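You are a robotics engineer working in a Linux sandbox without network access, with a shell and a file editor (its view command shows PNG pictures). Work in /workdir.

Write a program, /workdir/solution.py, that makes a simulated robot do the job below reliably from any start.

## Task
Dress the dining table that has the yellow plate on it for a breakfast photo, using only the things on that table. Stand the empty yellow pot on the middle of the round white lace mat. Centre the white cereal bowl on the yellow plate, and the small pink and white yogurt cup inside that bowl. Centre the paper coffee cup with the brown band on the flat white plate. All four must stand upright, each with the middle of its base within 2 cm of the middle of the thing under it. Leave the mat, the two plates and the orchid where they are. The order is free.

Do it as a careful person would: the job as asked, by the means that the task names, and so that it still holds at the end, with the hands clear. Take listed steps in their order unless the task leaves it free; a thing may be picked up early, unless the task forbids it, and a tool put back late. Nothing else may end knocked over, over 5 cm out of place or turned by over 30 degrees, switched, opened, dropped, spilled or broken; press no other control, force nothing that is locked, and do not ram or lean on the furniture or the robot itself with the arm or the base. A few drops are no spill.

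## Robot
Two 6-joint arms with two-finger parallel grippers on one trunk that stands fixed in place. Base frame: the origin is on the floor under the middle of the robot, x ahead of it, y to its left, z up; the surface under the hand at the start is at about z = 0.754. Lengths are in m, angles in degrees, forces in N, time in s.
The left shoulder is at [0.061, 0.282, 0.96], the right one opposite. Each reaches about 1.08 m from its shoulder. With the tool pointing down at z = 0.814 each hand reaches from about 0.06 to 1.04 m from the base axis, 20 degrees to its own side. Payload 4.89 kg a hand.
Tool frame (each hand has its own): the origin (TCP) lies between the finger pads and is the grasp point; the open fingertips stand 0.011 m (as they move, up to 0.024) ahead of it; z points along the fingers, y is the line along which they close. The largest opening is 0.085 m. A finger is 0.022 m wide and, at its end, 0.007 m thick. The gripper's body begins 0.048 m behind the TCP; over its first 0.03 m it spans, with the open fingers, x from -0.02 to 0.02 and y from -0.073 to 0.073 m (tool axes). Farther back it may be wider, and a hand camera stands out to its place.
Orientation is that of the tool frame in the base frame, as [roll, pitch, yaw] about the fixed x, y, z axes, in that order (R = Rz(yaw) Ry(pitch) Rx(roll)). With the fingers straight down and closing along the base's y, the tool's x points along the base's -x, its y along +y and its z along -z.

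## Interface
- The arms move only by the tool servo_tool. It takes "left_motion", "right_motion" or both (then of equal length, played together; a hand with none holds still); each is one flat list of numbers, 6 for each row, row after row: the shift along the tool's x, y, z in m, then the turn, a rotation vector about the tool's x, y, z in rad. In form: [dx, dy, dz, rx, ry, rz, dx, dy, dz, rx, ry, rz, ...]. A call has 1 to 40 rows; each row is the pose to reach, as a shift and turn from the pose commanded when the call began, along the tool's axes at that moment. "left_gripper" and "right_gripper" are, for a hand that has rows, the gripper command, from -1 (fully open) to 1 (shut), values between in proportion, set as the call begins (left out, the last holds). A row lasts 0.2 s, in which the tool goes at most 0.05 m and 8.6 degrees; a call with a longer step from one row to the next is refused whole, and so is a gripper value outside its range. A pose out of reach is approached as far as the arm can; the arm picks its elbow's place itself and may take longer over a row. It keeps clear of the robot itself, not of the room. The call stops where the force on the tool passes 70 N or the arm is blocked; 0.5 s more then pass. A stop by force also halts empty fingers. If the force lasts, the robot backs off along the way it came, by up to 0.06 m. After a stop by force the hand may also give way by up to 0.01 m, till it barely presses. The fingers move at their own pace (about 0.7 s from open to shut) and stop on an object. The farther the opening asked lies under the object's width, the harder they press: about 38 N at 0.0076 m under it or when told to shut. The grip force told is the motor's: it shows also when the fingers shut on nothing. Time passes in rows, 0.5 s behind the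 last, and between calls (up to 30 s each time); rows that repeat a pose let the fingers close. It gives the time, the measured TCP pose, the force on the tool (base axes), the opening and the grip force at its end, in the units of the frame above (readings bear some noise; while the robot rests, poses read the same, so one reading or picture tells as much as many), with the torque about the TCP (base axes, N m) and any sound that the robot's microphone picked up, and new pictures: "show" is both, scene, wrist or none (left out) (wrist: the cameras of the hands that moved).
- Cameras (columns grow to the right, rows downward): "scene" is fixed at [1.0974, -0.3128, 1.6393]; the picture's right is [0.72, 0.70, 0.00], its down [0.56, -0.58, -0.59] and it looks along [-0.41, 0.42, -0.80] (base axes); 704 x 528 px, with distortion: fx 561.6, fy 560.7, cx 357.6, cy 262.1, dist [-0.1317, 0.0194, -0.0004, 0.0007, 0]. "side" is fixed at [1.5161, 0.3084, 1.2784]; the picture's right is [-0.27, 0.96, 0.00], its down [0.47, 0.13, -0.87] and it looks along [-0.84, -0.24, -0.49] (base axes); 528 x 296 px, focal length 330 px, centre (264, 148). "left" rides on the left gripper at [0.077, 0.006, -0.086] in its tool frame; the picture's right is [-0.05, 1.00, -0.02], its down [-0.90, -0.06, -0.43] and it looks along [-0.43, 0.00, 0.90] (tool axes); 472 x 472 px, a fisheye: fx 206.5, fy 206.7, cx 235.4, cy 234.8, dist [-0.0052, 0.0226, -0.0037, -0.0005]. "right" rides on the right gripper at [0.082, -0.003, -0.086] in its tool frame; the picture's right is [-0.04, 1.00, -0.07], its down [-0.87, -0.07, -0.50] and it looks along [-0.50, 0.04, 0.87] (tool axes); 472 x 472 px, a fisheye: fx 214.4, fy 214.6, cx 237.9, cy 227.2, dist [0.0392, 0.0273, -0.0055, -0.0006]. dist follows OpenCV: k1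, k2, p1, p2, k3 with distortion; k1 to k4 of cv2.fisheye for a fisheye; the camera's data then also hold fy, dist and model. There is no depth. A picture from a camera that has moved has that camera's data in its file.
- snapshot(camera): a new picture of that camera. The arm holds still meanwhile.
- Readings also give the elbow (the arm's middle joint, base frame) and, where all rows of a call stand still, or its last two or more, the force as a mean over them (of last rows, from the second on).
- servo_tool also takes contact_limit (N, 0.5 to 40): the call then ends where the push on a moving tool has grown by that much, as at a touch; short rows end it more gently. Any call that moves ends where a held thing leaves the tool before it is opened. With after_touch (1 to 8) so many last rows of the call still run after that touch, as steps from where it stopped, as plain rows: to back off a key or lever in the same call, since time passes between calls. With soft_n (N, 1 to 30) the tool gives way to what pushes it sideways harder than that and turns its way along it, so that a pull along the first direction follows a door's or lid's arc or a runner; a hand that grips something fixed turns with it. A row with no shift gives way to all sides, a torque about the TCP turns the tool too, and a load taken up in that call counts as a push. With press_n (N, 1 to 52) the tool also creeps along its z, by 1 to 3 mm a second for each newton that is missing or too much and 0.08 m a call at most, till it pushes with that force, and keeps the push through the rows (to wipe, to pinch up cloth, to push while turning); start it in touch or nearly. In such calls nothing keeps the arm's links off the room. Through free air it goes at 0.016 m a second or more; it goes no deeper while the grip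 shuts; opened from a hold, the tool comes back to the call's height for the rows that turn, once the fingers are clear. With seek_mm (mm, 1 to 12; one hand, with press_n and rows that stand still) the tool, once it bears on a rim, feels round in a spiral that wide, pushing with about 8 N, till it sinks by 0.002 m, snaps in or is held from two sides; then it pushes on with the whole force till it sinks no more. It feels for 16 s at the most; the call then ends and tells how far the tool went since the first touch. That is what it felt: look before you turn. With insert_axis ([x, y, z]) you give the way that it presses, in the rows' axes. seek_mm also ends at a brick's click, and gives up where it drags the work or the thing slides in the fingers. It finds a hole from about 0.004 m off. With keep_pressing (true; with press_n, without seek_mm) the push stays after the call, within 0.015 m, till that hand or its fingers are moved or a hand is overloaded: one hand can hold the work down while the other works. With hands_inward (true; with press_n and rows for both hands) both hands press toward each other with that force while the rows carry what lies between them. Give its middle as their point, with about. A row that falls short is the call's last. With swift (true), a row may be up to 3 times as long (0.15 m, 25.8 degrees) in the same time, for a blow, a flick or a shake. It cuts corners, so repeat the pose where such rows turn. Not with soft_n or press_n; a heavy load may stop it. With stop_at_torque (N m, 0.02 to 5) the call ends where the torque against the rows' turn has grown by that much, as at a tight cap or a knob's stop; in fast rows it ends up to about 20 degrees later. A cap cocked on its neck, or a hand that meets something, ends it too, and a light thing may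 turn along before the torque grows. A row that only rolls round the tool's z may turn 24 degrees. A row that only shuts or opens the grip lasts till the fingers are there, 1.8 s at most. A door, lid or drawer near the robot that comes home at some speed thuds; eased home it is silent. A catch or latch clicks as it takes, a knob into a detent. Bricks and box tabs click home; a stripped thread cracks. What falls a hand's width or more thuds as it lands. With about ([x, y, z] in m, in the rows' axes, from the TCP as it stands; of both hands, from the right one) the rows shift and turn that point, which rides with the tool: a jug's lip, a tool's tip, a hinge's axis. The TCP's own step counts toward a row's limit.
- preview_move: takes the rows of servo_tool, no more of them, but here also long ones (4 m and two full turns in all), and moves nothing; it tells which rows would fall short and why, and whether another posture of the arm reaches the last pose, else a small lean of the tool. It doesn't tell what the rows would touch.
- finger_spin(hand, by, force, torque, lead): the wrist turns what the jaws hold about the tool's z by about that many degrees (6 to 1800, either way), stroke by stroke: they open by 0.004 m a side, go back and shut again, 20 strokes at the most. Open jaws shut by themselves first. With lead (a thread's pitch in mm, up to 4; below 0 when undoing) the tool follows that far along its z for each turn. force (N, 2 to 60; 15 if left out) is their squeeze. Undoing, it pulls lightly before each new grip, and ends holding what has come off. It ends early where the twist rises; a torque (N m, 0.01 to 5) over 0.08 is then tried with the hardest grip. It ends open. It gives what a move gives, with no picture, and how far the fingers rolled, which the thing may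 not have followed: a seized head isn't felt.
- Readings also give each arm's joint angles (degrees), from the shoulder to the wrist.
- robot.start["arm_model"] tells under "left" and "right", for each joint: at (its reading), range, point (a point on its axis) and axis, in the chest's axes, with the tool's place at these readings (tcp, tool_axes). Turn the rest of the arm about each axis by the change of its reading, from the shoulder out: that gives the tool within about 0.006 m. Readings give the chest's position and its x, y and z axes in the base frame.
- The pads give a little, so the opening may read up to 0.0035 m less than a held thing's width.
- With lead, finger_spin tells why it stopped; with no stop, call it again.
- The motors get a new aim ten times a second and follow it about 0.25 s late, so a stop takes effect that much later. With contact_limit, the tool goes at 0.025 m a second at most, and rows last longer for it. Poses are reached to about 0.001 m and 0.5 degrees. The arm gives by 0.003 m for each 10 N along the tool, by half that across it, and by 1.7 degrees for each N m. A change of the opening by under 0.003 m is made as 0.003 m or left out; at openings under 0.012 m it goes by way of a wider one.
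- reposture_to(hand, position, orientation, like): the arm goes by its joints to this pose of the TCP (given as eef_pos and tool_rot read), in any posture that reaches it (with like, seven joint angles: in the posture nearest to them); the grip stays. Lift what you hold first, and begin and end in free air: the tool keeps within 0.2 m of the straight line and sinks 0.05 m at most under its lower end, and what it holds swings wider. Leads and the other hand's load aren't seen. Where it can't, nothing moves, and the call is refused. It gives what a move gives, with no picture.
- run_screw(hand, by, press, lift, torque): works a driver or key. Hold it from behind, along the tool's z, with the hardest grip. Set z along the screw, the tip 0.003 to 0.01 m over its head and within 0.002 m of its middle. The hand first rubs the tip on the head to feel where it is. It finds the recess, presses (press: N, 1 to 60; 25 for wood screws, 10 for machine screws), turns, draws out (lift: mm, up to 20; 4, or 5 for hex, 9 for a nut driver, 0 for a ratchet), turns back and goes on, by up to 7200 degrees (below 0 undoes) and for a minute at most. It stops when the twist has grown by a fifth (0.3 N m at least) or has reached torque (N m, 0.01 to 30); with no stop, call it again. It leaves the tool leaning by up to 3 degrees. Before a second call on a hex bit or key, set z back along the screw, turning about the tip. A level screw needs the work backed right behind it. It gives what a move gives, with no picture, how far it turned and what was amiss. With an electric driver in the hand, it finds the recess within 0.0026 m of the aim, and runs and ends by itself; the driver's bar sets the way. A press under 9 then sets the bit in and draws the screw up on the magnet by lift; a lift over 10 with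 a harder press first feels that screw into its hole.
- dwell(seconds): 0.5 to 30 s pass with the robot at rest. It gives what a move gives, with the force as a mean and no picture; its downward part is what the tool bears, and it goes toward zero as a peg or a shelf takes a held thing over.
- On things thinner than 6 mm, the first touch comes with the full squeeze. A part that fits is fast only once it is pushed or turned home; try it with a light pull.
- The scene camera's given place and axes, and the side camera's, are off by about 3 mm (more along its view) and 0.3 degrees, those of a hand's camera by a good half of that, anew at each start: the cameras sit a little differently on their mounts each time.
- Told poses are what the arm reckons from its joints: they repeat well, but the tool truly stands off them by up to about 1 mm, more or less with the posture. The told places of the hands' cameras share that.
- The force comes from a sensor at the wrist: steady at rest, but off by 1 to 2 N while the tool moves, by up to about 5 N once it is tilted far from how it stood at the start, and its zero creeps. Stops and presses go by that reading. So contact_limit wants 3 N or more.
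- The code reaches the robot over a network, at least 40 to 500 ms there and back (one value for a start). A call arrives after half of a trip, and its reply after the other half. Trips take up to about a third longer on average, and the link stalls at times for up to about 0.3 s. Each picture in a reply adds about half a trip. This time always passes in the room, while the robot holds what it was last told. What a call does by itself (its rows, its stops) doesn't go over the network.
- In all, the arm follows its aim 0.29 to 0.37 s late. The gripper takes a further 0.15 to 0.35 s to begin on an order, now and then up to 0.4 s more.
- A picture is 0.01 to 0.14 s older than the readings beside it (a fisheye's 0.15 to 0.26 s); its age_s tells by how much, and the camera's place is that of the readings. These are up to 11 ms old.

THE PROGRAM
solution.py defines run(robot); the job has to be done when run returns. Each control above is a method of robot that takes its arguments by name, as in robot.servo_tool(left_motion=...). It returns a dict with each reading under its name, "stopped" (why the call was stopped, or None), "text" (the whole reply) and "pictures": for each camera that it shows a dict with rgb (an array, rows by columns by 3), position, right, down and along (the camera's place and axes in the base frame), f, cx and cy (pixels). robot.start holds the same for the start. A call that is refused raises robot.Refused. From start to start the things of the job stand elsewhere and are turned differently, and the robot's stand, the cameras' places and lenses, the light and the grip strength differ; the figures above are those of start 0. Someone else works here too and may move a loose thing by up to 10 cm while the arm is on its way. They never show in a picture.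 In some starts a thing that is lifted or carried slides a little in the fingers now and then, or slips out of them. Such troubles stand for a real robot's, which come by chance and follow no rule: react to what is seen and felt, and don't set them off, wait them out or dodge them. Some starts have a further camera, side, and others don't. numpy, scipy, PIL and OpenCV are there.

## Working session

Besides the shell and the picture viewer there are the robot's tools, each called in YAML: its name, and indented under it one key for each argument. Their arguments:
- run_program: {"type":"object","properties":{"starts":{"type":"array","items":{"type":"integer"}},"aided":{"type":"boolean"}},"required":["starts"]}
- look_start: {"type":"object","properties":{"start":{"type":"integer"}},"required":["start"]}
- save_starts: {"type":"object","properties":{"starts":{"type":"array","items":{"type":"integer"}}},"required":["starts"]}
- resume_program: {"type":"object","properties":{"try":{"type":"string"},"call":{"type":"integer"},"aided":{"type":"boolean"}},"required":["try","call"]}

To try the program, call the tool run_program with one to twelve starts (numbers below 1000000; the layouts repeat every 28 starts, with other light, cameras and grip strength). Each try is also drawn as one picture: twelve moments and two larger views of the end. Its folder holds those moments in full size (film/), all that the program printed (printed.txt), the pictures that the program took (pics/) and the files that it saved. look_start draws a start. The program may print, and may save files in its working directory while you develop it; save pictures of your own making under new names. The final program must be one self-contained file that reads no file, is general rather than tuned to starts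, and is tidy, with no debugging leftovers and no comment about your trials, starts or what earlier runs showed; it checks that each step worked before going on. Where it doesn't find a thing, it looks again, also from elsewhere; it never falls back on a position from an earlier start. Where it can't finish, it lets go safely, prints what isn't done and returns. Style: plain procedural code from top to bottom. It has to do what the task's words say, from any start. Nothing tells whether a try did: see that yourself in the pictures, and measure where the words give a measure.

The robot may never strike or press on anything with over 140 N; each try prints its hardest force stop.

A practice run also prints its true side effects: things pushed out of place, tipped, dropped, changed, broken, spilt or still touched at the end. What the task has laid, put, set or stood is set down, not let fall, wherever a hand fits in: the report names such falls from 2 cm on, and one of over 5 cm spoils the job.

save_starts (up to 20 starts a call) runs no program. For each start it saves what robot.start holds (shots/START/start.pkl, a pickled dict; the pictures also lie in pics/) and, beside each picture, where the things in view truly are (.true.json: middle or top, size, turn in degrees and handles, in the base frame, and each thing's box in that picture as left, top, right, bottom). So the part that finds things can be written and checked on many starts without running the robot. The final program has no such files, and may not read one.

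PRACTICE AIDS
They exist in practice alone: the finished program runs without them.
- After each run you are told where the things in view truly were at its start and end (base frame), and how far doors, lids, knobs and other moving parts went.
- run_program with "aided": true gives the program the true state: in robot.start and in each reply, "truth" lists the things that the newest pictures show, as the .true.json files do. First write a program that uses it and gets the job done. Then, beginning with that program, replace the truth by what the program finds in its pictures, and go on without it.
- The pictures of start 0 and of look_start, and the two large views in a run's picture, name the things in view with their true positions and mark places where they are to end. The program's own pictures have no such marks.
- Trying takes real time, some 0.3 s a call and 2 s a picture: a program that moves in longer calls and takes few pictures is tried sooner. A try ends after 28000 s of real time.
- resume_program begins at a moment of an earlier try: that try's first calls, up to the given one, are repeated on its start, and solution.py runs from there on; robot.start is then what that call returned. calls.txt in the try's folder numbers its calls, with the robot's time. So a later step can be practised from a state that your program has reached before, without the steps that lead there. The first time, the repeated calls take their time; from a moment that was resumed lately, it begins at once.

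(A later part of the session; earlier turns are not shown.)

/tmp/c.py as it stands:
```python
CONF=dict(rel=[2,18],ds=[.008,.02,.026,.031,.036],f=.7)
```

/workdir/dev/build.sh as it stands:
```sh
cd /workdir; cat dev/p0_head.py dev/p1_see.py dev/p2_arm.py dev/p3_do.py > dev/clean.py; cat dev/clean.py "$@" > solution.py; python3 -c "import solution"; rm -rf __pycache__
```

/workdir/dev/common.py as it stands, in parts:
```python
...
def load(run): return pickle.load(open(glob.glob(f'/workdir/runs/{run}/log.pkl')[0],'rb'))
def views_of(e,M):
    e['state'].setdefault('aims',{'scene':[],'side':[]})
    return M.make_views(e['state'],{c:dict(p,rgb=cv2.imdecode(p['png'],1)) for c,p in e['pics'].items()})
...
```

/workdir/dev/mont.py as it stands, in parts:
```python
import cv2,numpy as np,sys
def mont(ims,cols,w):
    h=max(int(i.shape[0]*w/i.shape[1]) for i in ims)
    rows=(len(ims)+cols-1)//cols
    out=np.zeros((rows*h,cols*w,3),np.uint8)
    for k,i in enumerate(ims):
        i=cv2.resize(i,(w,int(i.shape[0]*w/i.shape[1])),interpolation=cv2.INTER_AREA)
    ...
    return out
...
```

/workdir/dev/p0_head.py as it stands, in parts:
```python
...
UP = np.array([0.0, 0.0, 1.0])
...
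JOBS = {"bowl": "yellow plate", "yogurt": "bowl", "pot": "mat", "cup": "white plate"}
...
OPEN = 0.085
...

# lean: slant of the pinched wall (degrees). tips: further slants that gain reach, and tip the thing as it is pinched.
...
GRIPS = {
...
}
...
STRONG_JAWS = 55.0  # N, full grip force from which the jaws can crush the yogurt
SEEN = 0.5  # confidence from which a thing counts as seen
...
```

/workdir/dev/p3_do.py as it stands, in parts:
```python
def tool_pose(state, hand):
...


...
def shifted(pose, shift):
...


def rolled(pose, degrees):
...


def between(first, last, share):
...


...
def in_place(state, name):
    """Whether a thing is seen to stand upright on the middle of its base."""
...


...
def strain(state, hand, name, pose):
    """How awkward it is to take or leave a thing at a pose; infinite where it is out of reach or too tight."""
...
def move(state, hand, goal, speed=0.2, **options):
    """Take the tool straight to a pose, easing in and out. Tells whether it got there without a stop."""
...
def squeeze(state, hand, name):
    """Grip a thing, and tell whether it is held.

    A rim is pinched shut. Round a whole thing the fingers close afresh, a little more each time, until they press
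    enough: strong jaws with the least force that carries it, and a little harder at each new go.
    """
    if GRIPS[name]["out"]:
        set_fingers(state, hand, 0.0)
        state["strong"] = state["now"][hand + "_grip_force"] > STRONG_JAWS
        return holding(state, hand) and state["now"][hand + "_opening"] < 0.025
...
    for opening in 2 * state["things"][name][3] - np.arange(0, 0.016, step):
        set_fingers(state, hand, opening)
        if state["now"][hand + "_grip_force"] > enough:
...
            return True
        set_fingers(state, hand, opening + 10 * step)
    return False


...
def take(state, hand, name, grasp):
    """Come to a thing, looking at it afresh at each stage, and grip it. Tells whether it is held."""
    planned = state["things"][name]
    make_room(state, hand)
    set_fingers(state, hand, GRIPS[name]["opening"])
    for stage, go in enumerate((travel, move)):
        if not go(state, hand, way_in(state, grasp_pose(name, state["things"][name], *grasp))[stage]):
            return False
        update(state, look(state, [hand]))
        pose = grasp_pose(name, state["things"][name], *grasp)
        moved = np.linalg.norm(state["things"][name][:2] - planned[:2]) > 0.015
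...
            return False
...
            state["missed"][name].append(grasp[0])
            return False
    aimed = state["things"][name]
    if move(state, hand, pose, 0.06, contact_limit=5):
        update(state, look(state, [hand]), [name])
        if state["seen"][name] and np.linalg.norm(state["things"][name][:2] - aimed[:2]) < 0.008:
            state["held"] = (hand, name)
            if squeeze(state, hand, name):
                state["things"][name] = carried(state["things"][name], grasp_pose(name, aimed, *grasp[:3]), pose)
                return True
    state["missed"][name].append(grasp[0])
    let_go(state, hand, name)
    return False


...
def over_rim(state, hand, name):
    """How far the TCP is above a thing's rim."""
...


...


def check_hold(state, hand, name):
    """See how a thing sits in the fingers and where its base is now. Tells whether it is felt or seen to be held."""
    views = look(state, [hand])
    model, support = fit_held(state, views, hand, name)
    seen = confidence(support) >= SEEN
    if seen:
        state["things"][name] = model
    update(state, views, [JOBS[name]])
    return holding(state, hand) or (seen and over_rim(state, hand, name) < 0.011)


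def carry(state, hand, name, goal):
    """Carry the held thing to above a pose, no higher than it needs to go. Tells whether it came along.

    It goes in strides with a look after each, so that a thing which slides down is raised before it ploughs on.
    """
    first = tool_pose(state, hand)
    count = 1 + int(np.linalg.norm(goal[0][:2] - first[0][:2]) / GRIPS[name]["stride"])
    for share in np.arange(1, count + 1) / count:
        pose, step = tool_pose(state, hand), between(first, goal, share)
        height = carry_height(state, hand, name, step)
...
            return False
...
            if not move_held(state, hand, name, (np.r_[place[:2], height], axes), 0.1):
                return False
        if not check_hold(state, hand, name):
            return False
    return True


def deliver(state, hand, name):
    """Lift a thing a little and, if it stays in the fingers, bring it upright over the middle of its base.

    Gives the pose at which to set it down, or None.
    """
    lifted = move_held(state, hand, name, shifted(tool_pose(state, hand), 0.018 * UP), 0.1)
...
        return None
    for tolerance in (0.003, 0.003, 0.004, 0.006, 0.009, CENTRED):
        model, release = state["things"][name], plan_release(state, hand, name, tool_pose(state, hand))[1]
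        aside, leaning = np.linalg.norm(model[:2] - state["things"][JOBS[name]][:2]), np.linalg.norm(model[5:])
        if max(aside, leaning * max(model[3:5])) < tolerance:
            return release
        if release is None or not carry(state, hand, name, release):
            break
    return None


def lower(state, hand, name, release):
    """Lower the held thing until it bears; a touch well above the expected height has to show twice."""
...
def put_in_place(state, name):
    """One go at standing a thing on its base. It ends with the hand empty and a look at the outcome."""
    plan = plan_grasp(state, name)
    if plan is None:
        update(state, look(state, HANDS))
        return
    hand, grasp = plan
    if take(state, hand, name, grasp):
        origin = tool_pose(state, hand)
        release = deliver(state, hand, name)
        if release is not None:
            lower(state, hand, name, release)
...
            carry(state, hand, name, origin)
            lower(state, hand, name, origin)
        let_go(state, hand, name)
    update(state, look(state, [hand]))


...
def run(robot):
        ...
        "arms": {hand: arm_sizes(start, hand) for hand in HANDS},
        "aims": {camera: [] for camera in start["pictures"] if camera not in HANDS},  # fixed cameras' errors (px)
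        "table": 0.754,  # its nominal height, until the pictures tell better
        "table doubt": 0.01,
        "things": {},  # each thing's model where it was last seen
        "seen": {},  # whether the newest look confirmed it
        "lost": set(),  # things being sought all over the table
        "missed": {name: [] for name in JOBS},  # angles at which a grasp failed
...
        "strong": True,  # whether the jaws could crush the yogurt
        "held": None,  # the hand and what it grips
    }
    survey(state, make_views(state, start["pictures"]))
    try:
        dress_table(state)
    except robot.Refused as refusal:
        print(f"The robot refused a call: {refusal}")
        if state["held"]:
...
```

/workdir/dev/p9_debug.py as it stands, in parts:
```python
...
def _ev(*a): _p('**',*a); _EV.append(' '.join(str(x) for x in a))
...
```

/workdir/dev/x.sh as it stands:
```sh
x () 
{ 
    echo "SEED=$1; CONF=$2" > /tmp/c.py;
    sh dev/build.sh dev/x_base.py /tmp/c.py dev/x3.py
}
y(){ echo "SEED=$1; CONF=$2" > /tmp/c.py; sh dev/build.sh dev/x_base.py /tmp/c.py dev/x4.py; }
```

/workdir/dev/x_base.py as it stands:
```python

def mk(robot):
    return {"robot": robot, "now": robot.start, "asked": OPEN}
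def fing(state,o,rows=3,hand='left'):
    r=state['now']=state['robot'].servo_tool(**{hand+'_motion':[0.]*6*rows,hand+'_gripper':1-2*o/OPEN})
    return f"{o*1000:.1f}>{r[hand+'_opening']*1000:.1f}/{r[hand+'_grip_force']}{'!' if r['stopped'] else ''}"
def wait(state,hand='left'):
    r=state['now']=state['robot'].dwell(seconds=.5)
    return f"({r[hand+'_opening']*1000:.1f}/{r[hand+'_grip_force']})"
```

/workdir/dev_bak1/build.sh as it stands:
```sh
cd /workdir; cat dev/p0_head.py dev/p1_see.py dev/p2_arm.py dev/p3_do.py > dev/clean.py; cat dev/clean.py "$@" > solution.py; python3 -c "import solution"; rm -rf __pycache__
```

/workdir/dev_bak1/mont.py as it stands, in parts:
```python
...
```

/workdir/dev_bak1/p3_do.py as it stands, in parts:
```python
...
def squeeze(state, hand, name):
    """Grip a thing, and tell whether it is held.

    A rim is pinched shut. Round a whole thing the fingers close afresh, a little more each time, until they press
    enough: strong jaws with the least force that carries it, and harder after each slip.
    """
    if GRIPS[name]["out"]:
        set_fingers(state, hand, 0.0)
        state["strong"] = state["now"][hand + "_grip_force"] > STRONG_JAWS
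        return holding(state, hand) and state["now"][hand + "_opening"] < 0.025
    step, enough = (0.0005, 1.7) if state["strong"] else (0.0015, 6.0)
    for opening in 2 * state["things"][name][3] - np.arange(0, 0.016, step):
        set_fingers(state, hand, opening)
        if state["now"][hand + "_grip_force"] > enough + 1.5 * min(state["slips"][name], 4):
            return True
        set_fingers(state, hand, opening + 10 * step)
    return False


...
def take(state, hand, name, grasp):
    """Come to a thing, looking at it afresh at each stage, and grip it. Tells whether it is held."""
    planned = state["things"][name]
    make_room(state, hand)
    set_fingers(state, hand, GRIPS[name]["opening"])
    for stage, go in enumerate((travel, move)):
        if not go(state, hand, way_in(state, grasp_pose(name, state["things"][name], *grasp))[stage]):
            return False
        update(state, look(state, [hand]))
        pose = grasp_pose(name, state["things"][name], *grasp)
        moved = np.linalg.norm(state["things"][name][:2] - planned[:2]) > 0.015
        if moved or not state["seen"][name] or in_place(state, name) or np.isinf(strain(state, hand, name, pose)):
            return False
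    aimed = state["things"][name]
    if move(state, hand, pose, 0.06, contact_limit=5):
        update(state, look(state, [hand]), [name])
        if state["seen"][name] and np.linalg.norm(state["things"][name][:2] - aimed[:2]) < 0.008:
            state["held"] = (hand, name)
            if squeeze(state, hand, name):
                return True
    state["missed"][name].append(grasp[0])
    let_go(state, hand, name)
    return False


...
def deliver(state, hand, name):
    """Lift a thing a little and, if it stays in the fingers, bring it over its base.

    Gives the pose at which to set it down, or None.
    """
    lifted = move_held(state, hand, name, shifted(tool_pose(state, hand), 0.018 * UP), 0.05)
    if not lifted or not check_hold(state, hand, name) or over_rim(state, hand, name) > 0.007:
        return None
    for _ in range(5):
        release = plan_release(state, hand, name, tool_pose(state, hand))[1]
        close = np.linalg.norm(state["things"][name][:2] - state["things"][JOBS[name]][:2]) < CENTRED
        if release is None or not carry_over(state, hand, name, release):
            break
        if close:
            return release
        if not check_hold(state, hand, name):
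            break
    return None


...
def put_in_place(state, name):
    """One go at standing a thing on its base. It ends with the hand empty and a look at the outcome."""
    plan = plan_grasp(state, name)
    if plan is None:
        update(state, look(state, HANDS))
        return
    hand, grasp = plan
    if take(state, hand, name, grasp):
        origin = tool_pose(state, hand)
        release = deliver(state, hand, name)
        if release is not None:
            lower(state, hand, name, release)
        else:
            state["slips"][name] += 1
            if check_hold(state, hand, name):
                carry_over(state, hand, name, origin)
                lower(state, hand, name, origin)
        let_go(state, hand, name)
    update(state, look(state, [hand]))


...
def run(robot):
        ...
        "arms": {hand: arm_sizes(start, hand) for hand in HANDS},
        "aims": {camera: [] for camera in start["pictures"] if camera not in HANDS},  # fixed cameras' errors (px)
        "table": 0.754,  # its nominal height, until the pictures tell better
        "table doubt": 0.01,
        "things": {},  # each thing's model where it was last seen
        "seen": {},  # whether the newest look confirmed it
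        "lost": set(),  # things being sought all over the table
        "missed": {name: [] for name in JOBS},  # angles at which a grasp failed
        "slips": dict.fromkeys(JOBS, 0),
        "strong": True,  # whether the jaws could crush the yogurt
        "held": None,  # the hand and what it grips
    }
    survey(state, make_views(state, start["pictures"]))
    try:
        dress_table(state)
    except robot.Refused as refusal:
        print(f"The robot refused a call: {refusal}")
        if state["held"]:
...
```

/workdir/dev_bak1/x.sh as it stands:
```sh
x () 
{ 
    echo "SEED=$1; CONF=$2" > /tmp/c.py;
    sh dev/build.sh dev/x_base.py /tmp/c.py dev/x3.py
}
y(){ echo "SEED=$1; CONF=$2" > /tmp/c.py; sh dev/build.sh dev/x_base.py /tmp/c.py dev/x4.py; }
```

```bash
cd /workdir && python3 - <<'E'
p=open('dev/p0_head.py').read()
a=p.index("# lean: slant"); b=p.index("STRONG_JAWS")
p=p[:a]+'''# lean: slant of the pinched wall (degrees). tips: further slants that gain reach, and tip the thing as it is pinched.
# out: the grasp point's share of the rim's radius. depth: its way under the rim. slack: the slide that a hold can bear.
# stride: the way carried between two looks.
GRIPS = {
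    "bowl": dict(lean=32, tips=(0, 14, 28), out=0.87, depth=0.008, slack=0.014, opening=0.035, stride=0.03),
    "pot": dict(lean=10, tips=(0,), out=0.88, depth=0.008, slack=0.014, opening=0.035, stride=0.03),
    "cup": dict(lean=8, tips=(0,), out=0.89, depth=0.010, slack=0.014, opening=0.035, stride=0.03),
    "yogurt": dict(lean=0, tips=(0,), out=0.0, depth=0.008, slack=0.005, opening=OPEN, stride=0.07),
}
SHORT_FALL = 0.04  # m, height up to which a thing may be carried in a doubtful hold
'''+p[b:]
open('dev/p0_head.py','w').write(p)
d=open('dev/p3_do.py').read()
def rep(a,b):
    global d
    assert d.count(a)==1,a
    d=d.replace(a,b)
rep('''    step, enough = (0.0005, 1.7) if state["strong"] else (0.0015, 6.0)
''','''    step, least = (0.0005, 1.7) if state["strong"] else (0.001, 4.5)
    enough = np.clip(state["squeeze"] + 0.3, least, 7.0)
''')
rep('''> enough + 1.5 * min(state["slips"][name], 4):
            return True''','''> enough:
            state["squeeze"] = state["now"][hand + "_grip_force"]
            return True''')
rep("and harder after each slip.","and a little harder at each new go.")
rep('''        else:
            state["slips"][name] += 1
            if check_hold(state, hand, name):
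                carry(state, hand, name, origin)
                lower(state, hand, name, origin)
''','''        elif check_hold(state, hand, name):
            carry(state, hand, name, origin)
            lower(state, hand, name, origin)
''')
rep('''        "slips": dict.fromkeys(JOBS, 0),
''','''        "squeeze": 0.0,  # the force with which the yogurt was last taken
''')
rep('''def check_hold(''','''def secure(state, hand, name):
    """Whether a thing sits about as deep in the fingers as it was taken."""
    return over_rim(state, hand, name) + GRIPS[name]["depth"] < GRIPS[name]["slack"]


def check_hold(''')
rep('''        for place, axes in [pose, step] if height > pose[0][2] + 0.005 else [step]:''','''        hanging, rise = state["things"][name][2] - state["table"], height - pose[0][2]
        if hanging < SHORT_FALL < hanging + rise and not secure(state, hand, name):
            return False
        for place, axes in [pose, step] if rise > 0.005 else [step]:''')
rep('''    if not lifted or not check_hold(state, hand, name) or over_rim(state, hand, name) > 0.007:''','''    if not (lifted and check_hold(state, hand, name) and secure(state, hand, name)):''')
rep('''0.018 * UP), 0.05)''','''0.018 * UP), 0.1)''')
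rep('''        if moved or not state["seen"][name] or in_place(state, name) or np.isinf(strain(state, hand, name, pose)):
            return False
''','''        if moved or in_place(state, name):
            return False
        if not state["seen"][name] or np.isinf(strain(state, hand, name, pose)):
            state["missed"][name].append(grasp[0])
            return False
''')
open('dev/p3_do.py','w').write(d)
E
ls runs/052_start108; grep -h "inhand yogurt" runs/0{32,45,48,49}*/trace.txt | sed -E 's/.*yogurt \[[ ]*[-0-9.]+ +[-0-9.]+ +([-0-9.]+)\].*/\1/' | sort -n | uniq -c | tr -s ' \n' ' '; sh dev/build.sh dev/p8_resume.py dev/p9_debug.py
```

```text
calls.txt
film
film.png
pics
printed.txt
solution.py
 2 -17. 1 -8. 1 -7. 1 -2. 10 -1. 19 -0. 32 0. 17 1. 
```

```bash
cd /workdir && cat > dev/p7_slip.py <<'E'


# ---- practice only: loosens the grip once per thing, to exercise the recovery
_S={'n':{}, 'at':None, 'asked':0}
_sf0=set_fingers
def set_fingers(state,hand,o):
    _S['asked']=o; _sf0(state,hand,o)
_mh0=move_held
def move_held(state,hand,name,goal,speed,**k):
    if _S['at'] is None:
        rng=np.random.default_rng(int(state['things']['mat'][0]*1e6))
        _S['at']={n:int(rng.integers(*r)) for n,r in dict(bowl=(3,10),pot=(3,9),cup=(3,9),yogurt=(3,7)).items()}
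    _S['n'][name]=_S['n'].get(name,0)+1
    if _S['n'][name]==_S['at'][name]:
        if name=='yogurt' and not k: _mh0(state,hand,name,between(tool_pose(state,hand),goal,(state['table']*1e5)%1),speed)
        m=state['things'][name]
        _ev('INJ',name,'d%.0f h%.0f'%(1000*np.linalg.norm(m[:2]-state['things'][JOBS[name]][:2]),1000*(m[2]-state['table'])))
        _sf0(state,hand,state['now'][hand+'_opening']+.008); _sf0(state,hand,_S['asked'])
    return _mh0(state,hand,name,goal,speed,**k)
E
sed -i 's/\[:700\]/[:900]/' dev/p9_debug.py; sh dev/build.sh dev/p7_slip.py dev/p8_resume.py dev/p9_debug.py
```

```text
(no output)
```

run_program:
  starts: [132,133,134,135,136,137]
  aided: true

```text
start 132: the program ran to its end; ended at 459 s after 312 calls; force stops 0; side effects: none; picture: runs/054_start132/film.png
truly, at the start (base frame, m): short crock middle [0.771, -0.266, 0.821], turned 179.0 degrees; plastic lace doily middle [0.94, -0.123, 0.763], turned 179.0 degrees; cereal bowl middle [1.043, 0.132, 0.787], turned 179.0 degrees; waffle plate middle [0.799, 0.149, 0.77], turned 179.0 degrees; yogurt cup middle [0.925, 0.304, 0.793], turned 179.0 degrees; paper coffee cup middle [0.57, -0.244, 0.817], turned 179.0 degrees; breakfast plate middle [0.648, -0.037, 0.77], turned 179.0 degrees
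truly, at the end (base frame, m): short crock middle [0.958, -0.106, 0.822], turned -174.0 degrees; plastic lace doily middle [0.959, -0.105, 0.763], turned 180.0 degrees; cereal bowl middle [0.8, 0.148, 0.791], turned 169.0 degrees; waffle plate middle [0.8, 0.149, 0.77], turned 179.0 degrees; yogurt cup middle [0.8, 0.148, 0.801], turned 171.0 degrees; paper coffee cup middle [0.65, -0.037, 0.821], turned -176.0 degrees; breakfast plate middle [0.648, -0.037, 0.77], turned 179.0 degrees
The table is dressed.
bowl | sq True 0.0053 27.7 | INJ bowl d210 h24 | SLID 6 bowl [  7.  -8. -20.] [1. 1.] 0.71 | yogurt | sq True 0.0648 5.0 | INJ yogurt d134 h52 | SLID 20 yogurt [ 8.  8. -1.] [ 3. -6.] 0.0 | look 20 off yogu:0.00(-45,-53,66) | SLID 21 yogurt [ 8.  8. -1.] [ 4. -6.] 0.0 | look 21 off yogu:0.00(-45,-53,66) | look 22 yogurt moved [0.044 0.053] | yogurt | sq True 0.0655 7.2 | pot | INJ pot d54 h18 | SLID 40 pot [  2.  -2. -17.] [-1.  1.] 0.76 | look 40 mat moved [0.02  0.021] | look 43 off cup:0.63(-7,-9,-4) | cup | INJ cup d166 h30 | SLID 50 cup [  3.  -3. -23.] [-0. -1.] 0.82 | cpu 38

start 133: the program ran to its end; ended at 514 s after 348 calls; force stops 0; side effects: left yogurt tipped; left yogurt was dropped, not set down; yogurt cup was let fall 7 cm into its place; picture: runs/054_start133/film.png
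truly, at the start (base frame, m): short crock middle [0.793, 0.339, 0.801], turned -136.0 degrees; plastic lace doily middle [0.813, 0.56, 0.747], turned -136.0 degrees; cereal bowl middle [0.708, 0.813, 0.771], turned -136.0 degrees; waffle plate middle [0.522, 0.655, 0.754], turned -136.0 degrees; yogurt cup middle [0.503, 0.854, 0.777], turned -136.0 degrees; paper coffee cup middle [0.634, 0.213, 0.801], turned -136.0 degrees; breakfast plate middle [0.545, 0.416, 0.754], turned -136.0 degrees
truly, at the end (base frame, m): short crock middle [0.814, 0.56, 0.802], turned -121.0 degrees; plastic lace doily middle [0.813, 0.56, 0.747], turned -136.0 degrees; cereal bowl middle [0.519, 0.658, 0.775], turned -134.0 degrees; waffle plate middle [0.522, 0.654, 0.754], turned -137.0 degrees; yogurt cup middle [0.474, 0.81, 0.775], turned -145.0 degrees; paper coffee cup middle [0.547, 0.417, 0.805], turned -146.0 degrees; breakfast plate middle [0.545, 0.416, 0.754], turned -136.0 degrees
Not done: the yogurt is not seen to stand upright on the middle of the bowl.
bowl | sq True 0.0055 30.9 | INJ bowl d111 h30 | yogurt | sq True 0.0655 5.9 | INJ yogurt d103 h65 | SLID 21 yogurt [13. 10.  4.] [11. -8.] 0.06 | look 21 off yogu:0.06(39,-88,63)t1/82 | SLID 22 yogurt [6. 2. 6.] [1. 1.] 0.0 | look 22 off yogu:0.02(39,-88,63)t1/82 | look_from ['yogurt'] | look_from ['yogurt'] | look_from ['yogurt'] | look_from ['yogurt'] | look_from ['yogurt'] | look_from ['yogurt'] | pot | INJ pot d140 h18 | SLID 37 pot [ -3.   2. -17.] [3. 1.] 0.74 | cup | INJ cup d166 h16 | SLID 50 cup [ -0.   2. -12.] [0. 0.] 0.76 | look_from ['yogurt'] | look_from ['yogurt'] | look_from ['yogurt'] | look_from ['yogurt'] | look_from ['yogurt'] | look_from ['yogurt'] | look_from ['yogurt'] | look_from ['yogurt']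 | look_from ['yogurt'] | look_from ['yogurt'] | look_from ['yogurt'] | look_from ['yogurt'] | cpu 59

start 134: the program ran to its end; ended at 375 s after 357 calls; force stops 0; side effects: none; picture: runs/054_start134/film.png
truly, at the start (base frame, m): short crock middle [0.774, -0.313, 0.811], turned 178.0 degrees; plastic lace doily middle [0.947, -0.175, 0.758], turned 178.0 degrees; cereal bowl middle [1.056, 0.077, 0.782], turned 178.0 degrees; waffle plate middle [0.813, 0.101, 0.765], turned 178.0 degrees; yogurt cup middle [0.943, 0.253, 0.788], turned 178.0 degrees; paper coffee cup middle [0.573, -0.286, 0.811], turned 178.0 degrees; breakfast plate middle [0.657, -0.081, 0.765], turned 178.0 degrees
truly, at the end (base frame, m): short crock middle [0.953, -0.176, 0.812], turned 178.0 degrees; plastic lace doily middle [0.952, -0.173, 0.758], turned 178.0 degrees; cereal bowl middle [0.813, 0.1, 0.786], turned 171.0 degrees; waffle plate middle [0.812, 0.099, 0.765], turned 177.0 degrees; yogurt cup middle [0.814, 0.099, 0.796], turned 162.0 degrees; paper coffee cup middle [0.658, -0.084, 0.815], turned -179.0 degrees; breakfast plate middle [0.656, -0.081, 0.765], turned 178.0 degrees
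The table is dressed.
bowl | sq True 0.0046 60.3 | INJ bowl d215 h20 | SLID 6 bowl [  5.  -5. -12.] [ 0. -0.] 0.9 | yogurt | sq True 0.0688 1.9 | INJ yogurt d133 h35 | SLID 21 yogurt [ 1. -1.  2.] [-6. -1.] 0.0 | look 21 off yogu:0.00(-47,-45,68) | SLID 22 yogurt [ 1. -3.  3.] [-5.  0.] 0.0 | look 22 off yogu:0.00(-47,-45,68) | look 23 yogurt moved [0.047 0.045] | yogurt | sq True 0.0676 3.7 | SLID 27 yogurt [ -2.  -2. -16.] [-3.  5.] 0.74 | t 167.0 move failed stopped in row 1 (left hand): the held thing left the tool; the commanded pose is now the measured one | yogurt | sq True 0.0665 4.1 | pot | INJ pot d137 h17 | SLID 44 pot [  2.  -3. -16.] [-2.  1.] 0.8 | cup | SLID 55 cup [ -2.  -1. -15.] [0. 0.] 0.83 | INJ cup d197 h2 | SLID 59 cup [ -1.  -2. -13.] [0. 1.] 0.87 | cpu 39

start 135: the program ran to its end; ended at 377 s after 314 calls; force stops 0; side effects: none; picture: runs/054_start135/film.png
truly, at the start (base frame, m): short crock middle [0.814, -0.244, 0.815], turned -176.0 degrees; plastic lace doily middle [0.972, -0.087, 0.755], turned -176.0 degrees; cereal bowl middle [1.053, 0.174, 0.779], turned -176.0 degrees; waffle plate middle [0.809, 0.172, 0.762], turned -176.0 degrees; yogurt cup middle [0.922, 0.337, 0.785], turned -176.0 degrees; paper coffee cup middle [0.612, -0.239, 0.808], turned -176.0 degrees; breakfast plate middle [0.673, -0.026, 0.762], turned -176.0 degrees
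truly, at the end (base frame, m): short crock middle [0.972, -0.087, 0.816], turned 178.0 degrees; plastic lace doily middle [0.972, -0.087, 0.755], turned -176.0 degrees; cereal bowl middle [0.809, 0.17, 0.783], turned 180.0 degrees; waffle plate middle [0.809, 0.172, 0.762], turned -176.0 degrees; yogurt cup middle [0.809, 0.17, 0.793], turned 178.0 degrees; paper coffee cup middle [0.675, -0.027, 0.812], turned -164.0 degrees; breakfast plate middle [0.673, -0.026, 0.762], turned -176.0 degrees
The table is dressed.
bowl | sq True 0.0056 63.8 | INJ bowl d214 h18 | yogurt | sq True 0.0662 3.4 | INJ yogurt d158 h30 | SLID 19 yogurt [ 10.  12. -27.] [-0.  0.] 0.88 | yogurt | sq True 0.067 4.4 | pot | INJ pot d108 h18 | SLID 38 pot [ -1.  -4. -15.] [-3.  3.] 0.78 | cup | INJ cup d110 h30 | SLID 52 cup [  3.  -1. -11.] [ 0. -2.] 0.87 | cpu 33

start 136: the program ran to its end; ended at 398 s after 319 calls; force stops 0; side effects: none; picture: runs/054_start136/film.png
truly, at the start (base frame, m): short crock middle [0.777, -0.209, 0.807], turned -176.0 degrees; plastic lace doily middle [0.934, -0.052, 0.749], turned -176.0 degrees; cereal bowl middle [1.014, 0.21, 0.773], turned -176.0 degrees; waffle plate middle [0.77, 0.207, 0.756], turned -176.0 degrees; yogurt cup middle [0.883, 0.372, 0.779], turned -176.0 degrees; paper coffee cup middle [0.575, -0.205, 0.802], turned -176.0 degrees; breakfast plate middle [0.635, 0.008, 0.756], turned -176.0 degrees
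truly, at the end (base frame, m): short crock middle [0.935, -0.054, 0.808], turned -180.0 degrees; plastic lace doily middle [0.934, -0.052, 0.749], turned -176.0 degrees; cereal bowl middle [0.771, 0.209, 0.777], turned -170.0 degrees; waffle plate middle [0.77, 0.207, 0.756], turned -176.0 degrees; yogurt cup middle [0.772, 0.209, 0.787], turned -178.0 degrees; paper coffee cup middle [0.637, 0.008, 0.806], turned -173.0 degrees; breakfast plate middle [0.635, 0.008, 0.756], turned -176.0 degrees
The table is dressed.
bowl | sq True 0.0049 82.0 | INJ bowl d209 h26 | SLID 6 bowl [  6.   3. -11.] [-2. -2.] 0.94 | yogurt | sq True 0.0669 3.5 | INJ yogurt d14 h68 | SLID 21 yogurt [ -2.   8. -37.] [4. 2.] 0.22 | look 21 off yogu:0.22(-5,-11,59) | SLID 22 yogurt [ -3.   5. -39.] [2. 4.] 0.19 | look 22 off yogu:0.19(-5,-11,59) | look 23 yogurt moved [0.008 0.011] | yogurt | sq True 0.0661 5.1 | pot | INJ pot d189 h18 | SLID 35 pot [ -0.  -6. -17.] [-3.  2.] 0.81 | cup | INJ cup d111 h27 | SLID 52 cup [ -3.  -1. -11.] [1. 2.] 0.9 | cpu 35

start 137: the program ran to its end; ended at 475 s after 395 calls; force stops 0; side effects: none; picture: runs/054_start137/film.png
truly, at the start (base frame, m): short crock middle [0.826, -0.208, 0.818], turned -173.0 degrees; plastic lace doily middle [0.975, -0.044, 0.761], turned -173.0 degrees; cereal bowl middle [1.044, 0.222, 0.785], turned -173.0 degrees; waffle plate middle [0.8, 0.208, 0.768], turned -173.0 degrees; yogurt cup middle [0.905, 0.378, 0.791], turned -173.0 degrees; paper coffee cup middle [0.623, -0.212, 0.815], turned -173.0 degrees; breakfast plate middle [0.674, 0.003, 0.768], turned -173.0 degrees
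truly, at the end (base frame, m): short crock middle [0.975, -0.044, 0.819], turned 176.0 degrees; plastic lace doily middle [0.975, -0.044, 0.761], turned -173.0 degrees; cereal bowl middle [0.801, 0.208, 0.789], turned -177.0 degrees; waffle plate middle [0.8, 0.208, 0.768], turned -173.0 degrees; yogurt cup middle [0.8, 0.208, 0.799], turned -173.0 degrees; paper coffee cup middle [0.675, 0.003, 0.819], turned 138.0 degrees; breakfast plate middle [0.674, 0.003, 0.768], turned -173.0 degrees
Something may have come to harm; the microphone heard: thud.
The table is dressed.
bowl | sq True 0.0052 67.8 | INJ bowl d106 h30 | yogurt | sq True 0.0677 2.8 | INJ yogurt d133 h63 | SLID 21 yogurt [ 2.  0. 14.] [-1. -3.] 0.0 | look 21 off yogu:0.00(-35,-59,64) | SLID 22 yogurt [ 1. -0. 14.] [-0. -3.] 0.0 | look 22 off yogu:0.00(-35,-59,64) | look 23 yogurt moved [0.036 0.059] | yogurt | sq True 0.0664 3.9 | pot | INJ pot d192 h16 | SLID 36 pot [  4.  -2. -13.] [-3.  0.] 0.82 | cup | INJ cup d193 h18 | SLID 50 cup [ -0.  -3. -15.] [-0. -0.] 0.85 | t 385.3 HEARD thud | look_from ['cup'] | look_from ['cup'] | look_from ['cup'] | look 61 cup moved [-0.044 -0.258] | cup | cpu 44
```

```bash
cd /workdir && awk '/\*\* cup/{f=1} f' runs/054_start137/trace.txt | sed -E 's/^ +yell.*(whit[^ ]*).*(cup[^ ]*).*/      \1 \2/' | cut -c1-150 | grep -n "" | sed -n '50,76p'; echo; grep -B9 -A3 "SLID 27\|SLID 55" runs/054_start134/trace.txt | grep -v "yell\|^look" | cut -c1-130
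python3 - <<'E'
import sys; sys.path.insert(0,'/workdir/dev')
from common import *
from mont import mont
import clean as M
ims=[]
L=load('054_start137')
for k in (56,57,58,59): print(k,L[k]['truth']['cup'],L[k]['state']['now']['clock'])
for k in (57,58):
    e=L[k]; ims+=[v['rgb'][...,::-1].copy() for v in views_of(e,M)]
cv2.imwrite('/workdir/dev/v.png',mont(ims,3,400))
E
```

```text
50:    inhand cup [0. 0. 0.] [-0. -1.] 0.88 err [ 1. -0. -2.]
51:      whit:0.93(1,0,-5) cup:0.88(1,-0,-2)
52:  move right True t 365.7 [0.664 0.041 0.899] err [ 0. -0. -1.] F [-0.6, 0.2, -0.4] op 0.0029 65.3 
53:look 57 ['right']
54:    inhand cup [-0.  0.  0.] [-0.  0.] 0.9 err [ 0.  0. -2.]
55:      whit:0.92(1,0,-5) cup:0.90(0,0,-2)
56:  move right False t 369.7 [0.664 0.041 0.863] err [ 0.  0. 13.] F [-0.2, -0.7, 1.7] op 0.0029 65.0 stopped in row 10 (right hand): the force on the t
57:  fingers right 0.0129 0.0128 0.0 [0.0, -0.7, 0.0] 
58:  fingers right 0.035 0.0347 0.1 [0.2, -0.4, 0.1] 
59:  move right True t 375.9 [0.661 0.048 0.936] err [-0.  0. -0.] F [-0.8, 0.1, -0.1] op 0.0347 0.1 
60:  move right True t 377.7 [0.661 0.048 0.976] err [-0. -1.  0.] F [-0.6, -0.9, -0.2] op 0.0347 0.1 
61:look 58 ['right']
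62:      whit:0.86(1,0,-5) cup?:0.10(22,-3,-102)t0/9
63:  move right True t 385.3 [ 0.48  -0.483  1.086] err [ 2. -1. -0.] F [0.0, 0.6, 0.0] op 0.0347 0.1 
64:** t 385.3 HEARD thud
65:  move left True t 390.5 [ 0.576 -0.028  1.026] err [ 0. -0.  1.] F [0.1, -0.6, 0.6] op 0.0851 0.1 
66:look 59 ['left']
67:** look_from ['cup']
68:      whit:0.94(0,0,-5) cup?:0.91(45,253,2)
69:  move left True t 395.5 [0.685 0.145 1.026] err [ 1. -0. -0.] F [0.7, -1.5, 0.1] op 0.0851 0.1 
70:look 60 ['left']
71:** look_from ['cup']
72:      whit:0.95(1,-0,-5) cup?:0.93(45,253,2)
73:  move left True t 399.6 [0.729 0.213 1.026] err [ 0. -1.  1.] F [0.8, -1.3, 0.0] op 0.0851 0.1 
74:look 61 ['left']
75:** look_from ['cup']
76:** look 61 cup moved [-0.044 -0.258]

  fingers left 0.0678 0.0684 0.2 [0.5, 0.4, -0.3] 
  fingers left 0.0728 0.0737 0.1 [0.5, 0.4, -0.3] 
  fingers left 0.0673 0.068 2.0 [0.4, 0.4, -0.1] 
  fingers left 0.0723 0.073 0.0 [0.6, 0.2, -0.1] 
  fingers left 0.0668 0.0676 3.7 [0.3, 0.0, 0.3] 
** sq True 0.0676 3.7
  move left True t 165.0 [0.904 0.195 0.83 ] err [-0. -0.  1.] F [0.3, -0.5, -0.1] op 0.0676 3.2 
    inhand yogurt [ -2.  -2. -16.] [-3.  4.] 0.74 err [ 1. -1.  4.]
** SLID 27 yogurt [ -2.  -2. -16.] [-3.  5.] 0.74
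    inhand yogurt [ 1.  1. -2.] [-0.  1.] 0.81 err [-0. -1.  2.]
--
  fingers right 0.0 0.0027 58.7 [0.5, -0.5, 1.3] 
  move right True t 327.4 [ 0.574 -0.247  0.872] err [-0. -0. -0.] F [0.5, -0.6, 0.3] op 0.0027 58.3 
    inhand cup [-1.  1.  0.] [-1.  1.] 0.84 err [ 1.  0. -1.]
  move right True t 329.9 [ 0.584 -0.222  0.87 ] err [ 0. -0. -0.] F [-0.6, -3.1, 3.5] op 0.0034 58.7 
    inhand cup [ -2.  -1. -15.] [-1.  1.] 0.83 err [1. 1. 0.]
** SLID 55 cup [ -2.  -1. -15.] [0. 0.] 0.83
** INJ cup d197 h2
  move right True t 335.9 [ 0.584 -0.222  0.886] err [ 0.  0. -0.] F [0.4, -1.1, 0.6] op 0.0034 59.5 
56 {'name': 'paper coffee cup', 'centre': [0.673, 0.001, 0.843], 'size': [0.086, 0.082, 0.108], 'yaw': -165.0, 'tilt': 1, 'foot_top_z': [0.787, 0.898]} 363.0
57 {'name': 'paper coffee cup', 'centre': [0.675, 0.003, 0.841], 'size': [0.086, 0.082, 0.108], 'yaw': -165.0, 'tilt': 1, 'foot_top_z': [0.786, 0.896]} 365.7
58 {'name': 'paper coffee cup', 'centre': [0.653, 0.007, 0.919], 'size': [0.086, 0.082, 0.108], 'yaw': 143.0, 'tilt': 9, 'foot_top_z': [0.857, 0.981]} 377.7
59 {'name': 'paper coffee cup', 'centre': [0.63, -0.249, 0.815], 'size': [0.086, 0.082, 0.108], 'yaw': 133.0, 'tilt': 0, 'foot_top_z': [0.76, 0.869]} 390.5
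```

View /workdir/dev/v.png

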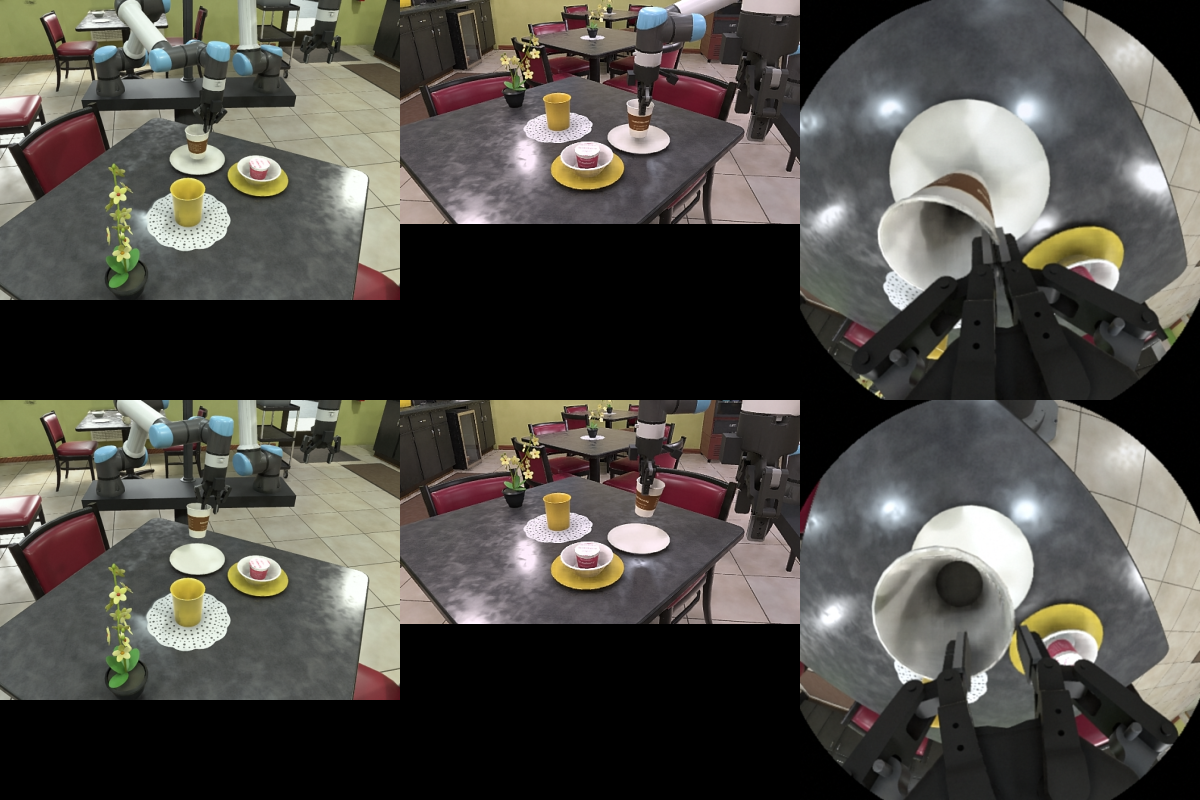

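```bash
cd /workdir && grep -n " 369.7 s" runs/054_start137/calls.txt; cat > dev/x6.py <<'E'
def tr(robot,h,key):
    r=robot.snapshot(camera=h); t=[t for t in r['truth'] if key in t['name']][0]
    return f"{t['centre']} yaw {t['yaw']} tilt {t['tilt']}"
def run(robot):
    s=mk(robot); h=CONF['h']; p=tool_pose(s,h); print(p[0],p[1].round(2).tolist(),tr(robot,h,CONF['key']))
    for step in CONF['steps']:
        if isinstance(step,float): r=fing(s,step,3,h)
        else: r=step; move(s,h,rolled(shifted(p,p[1]@np.array(step[:3])/1000),step[3] if len(step)>3 else 0),step[4] if len(step)>4 else .08)
        print(r,s['now'][h+'_force'],tr(robot,h,CONF['key']))
E
cat >> dev/x.sh <<'E'
z(){ echo "CONF=$1" > /tmp/c.py; sh dev/build.sh dev/x_base.py /tmp/c.py dev/x6.py; }
E
. dev/x.sh; z "dict(h='right',key='coffee',steps=[.0129,.035,(0,0,-8),(0,0,-16),(0,0,-24)])"
```

```text
306:306 369.7 s servo_tool
```

resume_program:
  try: "054_start137"
  call: 306
  aided: true

```text
start 137: the program ran to its end; ended at 380 s after 11 calls; force stops 0; side effects: hot cup is still touched; picture: runs/055_start137/film.png
truly, at the start (base frame, m): short crock middle [0.826, -0.208, 0.818], turned -173.0 degrees; plastic lace doily middle [0.975, -0.044, 0.761], turned -173.0 degrees; cereal bowl middle [1.044, 0.222, 0.785], turned -173.0 degrees; waffle plate middle [0.8, 0.208, 0.768], turned -173.0 degrees; yogurt cup middle [0.905, 0.378, 0.791], turned -173.0 degrees; paper coffee cup middle [0.623, -0.212, 0.815], turned -173.0 degrees; breakfast plate middle [0.674, 0.003, 0.768], turned -173.0 degrees
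truly, at the end (base frame, m): short crock middle [0.975, -0.044, 0.819], turned 176.0 degrees; plastic lace doily middle [0.975, -0.044, 0.761], turned -173.0 degrees; cereal bowl middle [0.801, 0.208, 0.789], turned -177.0 degrees; waffle plate middle [0.8, 0.208, 0.768], turned -173.0 degrees; yogurt cup middle [0.8, 0.208, 0.799], turned -173.0 degrees; paper coffee cup middle [0.653, 0.003, 0.843], turned 143.0 degrees; breakfast plate middle [0.674, 0.003, 0.768], turned -173.0 degrees
[0.664  0.0415 0.8767] [[-0.97, -0.25, 0.05], [-0.26, 0.96, -0.11], [-0.02, -0.11, -0.99]] [0.674, 0.003, 0.819] yaw -165.0 tilt 1
12.9>12.8/0.1 [-0.1, -0.6, 0.4] [0.67, -0.002, 0.82] yaw -177.0 tilt 3
35.0>34.7/0.1 [0.2, -0.3, 0.3] [0.662, -0.007, 0.822] yaw 163.0 tilt 6
(0, 0, -8) [-0.9, 0.1, -0.2] [0.654, 0.002, 0.827] yaw 144.0 tilt 9
(0, 0, -16) [-0.2, -1.0, 0.0] [0.655, 0.003, 0.836] yaw 144.0 tilt 9
(0, 0, -24) [0.1, -0.3, -0.1] [0.653, 0.003, 0.843] yaw 143.0 tilt 9
```

```bash
cd /workdir && . dev/x.sh; z "dict(h='right',key='coffee',steps=[.0129,(0,0,5),(0,0,10),.024,(0,0,0),.0129,(0,0,0,25),(0,0,0,-25),(0,0,0),.035,(0,0,-16)])"
```

```text
(no output)
```

resume_program:
  try: "054_start137"
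  call: 306
  aided: true

```text
start 137: the program ran to its end; ended at 402 s after 23 calls; force stops 0; side effects: the hand isn't clear of hot cup; picture: runs/056_start137/film.png
truly, at the start (base frame, m): short crock middle [0.826, -0.208, 0.818], turned -173.0 degrees; plastic lace doily middle [0.975, -0.044, 0.761], turned -173.0 degrees; cereal bowl middle [1.044, 0.222, 0.785], turned -173.0 degrees; waffle plate middle [0.8, 0.208, 0.768], turned -173.0 degrees; yogurt cup middle [0.905, 0.378, 0.791], turned -173.0 degrees; paper coffee cup middle [0.623, -0.212, 0.815], turned -173.0 degrees; breakfast plate middle [0.674, 0.003, 0.768], turned -173.0 degrees
truly, at the end (base frame, m): short crock middle [0.975, -0.044, 0.819], turned 176.0 degrees; plastic lace doily middle [0.975, -0.044, 0.761], turned -173.0 degrees; cereal bowl middle [0.801, 0.208, 0.789], turned -177.0 degrees; waffle plate middle [0.8, 0.208, 0.768], turned -173.0 degrees; yogurt cup middle [0.8, 0.208, 0.799], turned -173.0 degrees; paper coffee cup middle [0.676, 0.004, 0.819], turned -162.0 degrees; breakfast plate middle [0.674, 0.003, 0.768], turned -173.0 degrees
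[0.664  0.0415 0.8767] [[-0.97, -0.25, 0.05], [-0.26, 0.96, -0.11], [-0.02, -0.11, -0.99]] [0.674, 0.003, 0.819] yaw -165.0 tilt 1
12.9>12.8/0.1 [0.3, -0.3, 0.4] [0.67, -0.002, 0.82] yaw -177.0 tilt 3
(0, 0, 5) [0.5, 0.0, 0.4] [0.676, -0.001, 0.819] yaw -164.0 tilt 0
(0, 0, 10) [-0.2, 0.3, 0.8] [0.676, -0.001, 0.819] yaw -164.0 tilt 0
24.0>23.9/0.1 [-0.1, -0.1, 0.7] [0.676, -0.001, 0.819] yaw -164.0 tilt 0
(0, 0, 0) [0.1, -0.3, 0.0] [0.676, -0.001, 0.819] yaw -164.0 tilt 0
12.9>12.8/0.0 [-0.1, -0.3, 0.2] [0.676, -0.001, 0.819] yaw -164.0 tilt 0
(0, 0, 0, 25) [-0.6, -0.7, 0.5] [0.673, 0.003, 0.819] yaw -166.0 tilt 0
(0, 0, 0, -25) [-0.3, 0.0, 0.4] [0.676, 0.004, 0.819] yaw -162.0 tilt 0
(0, 0, 0) [-0.3, -0.6, 1.0] [0.676, 0.004, 0.819] yaw -162.0 tilt 0
35.0>34.7/0.0 [-0.6, -0.5, 1.1] [0.676, 0.004, 0.819] yaw -162.0 tilt 0
(0, 0, -16) [-0.6, 0.1, 0.4] [0.676, 0.004, 0.819] yaw -162.0 tilt 0
```

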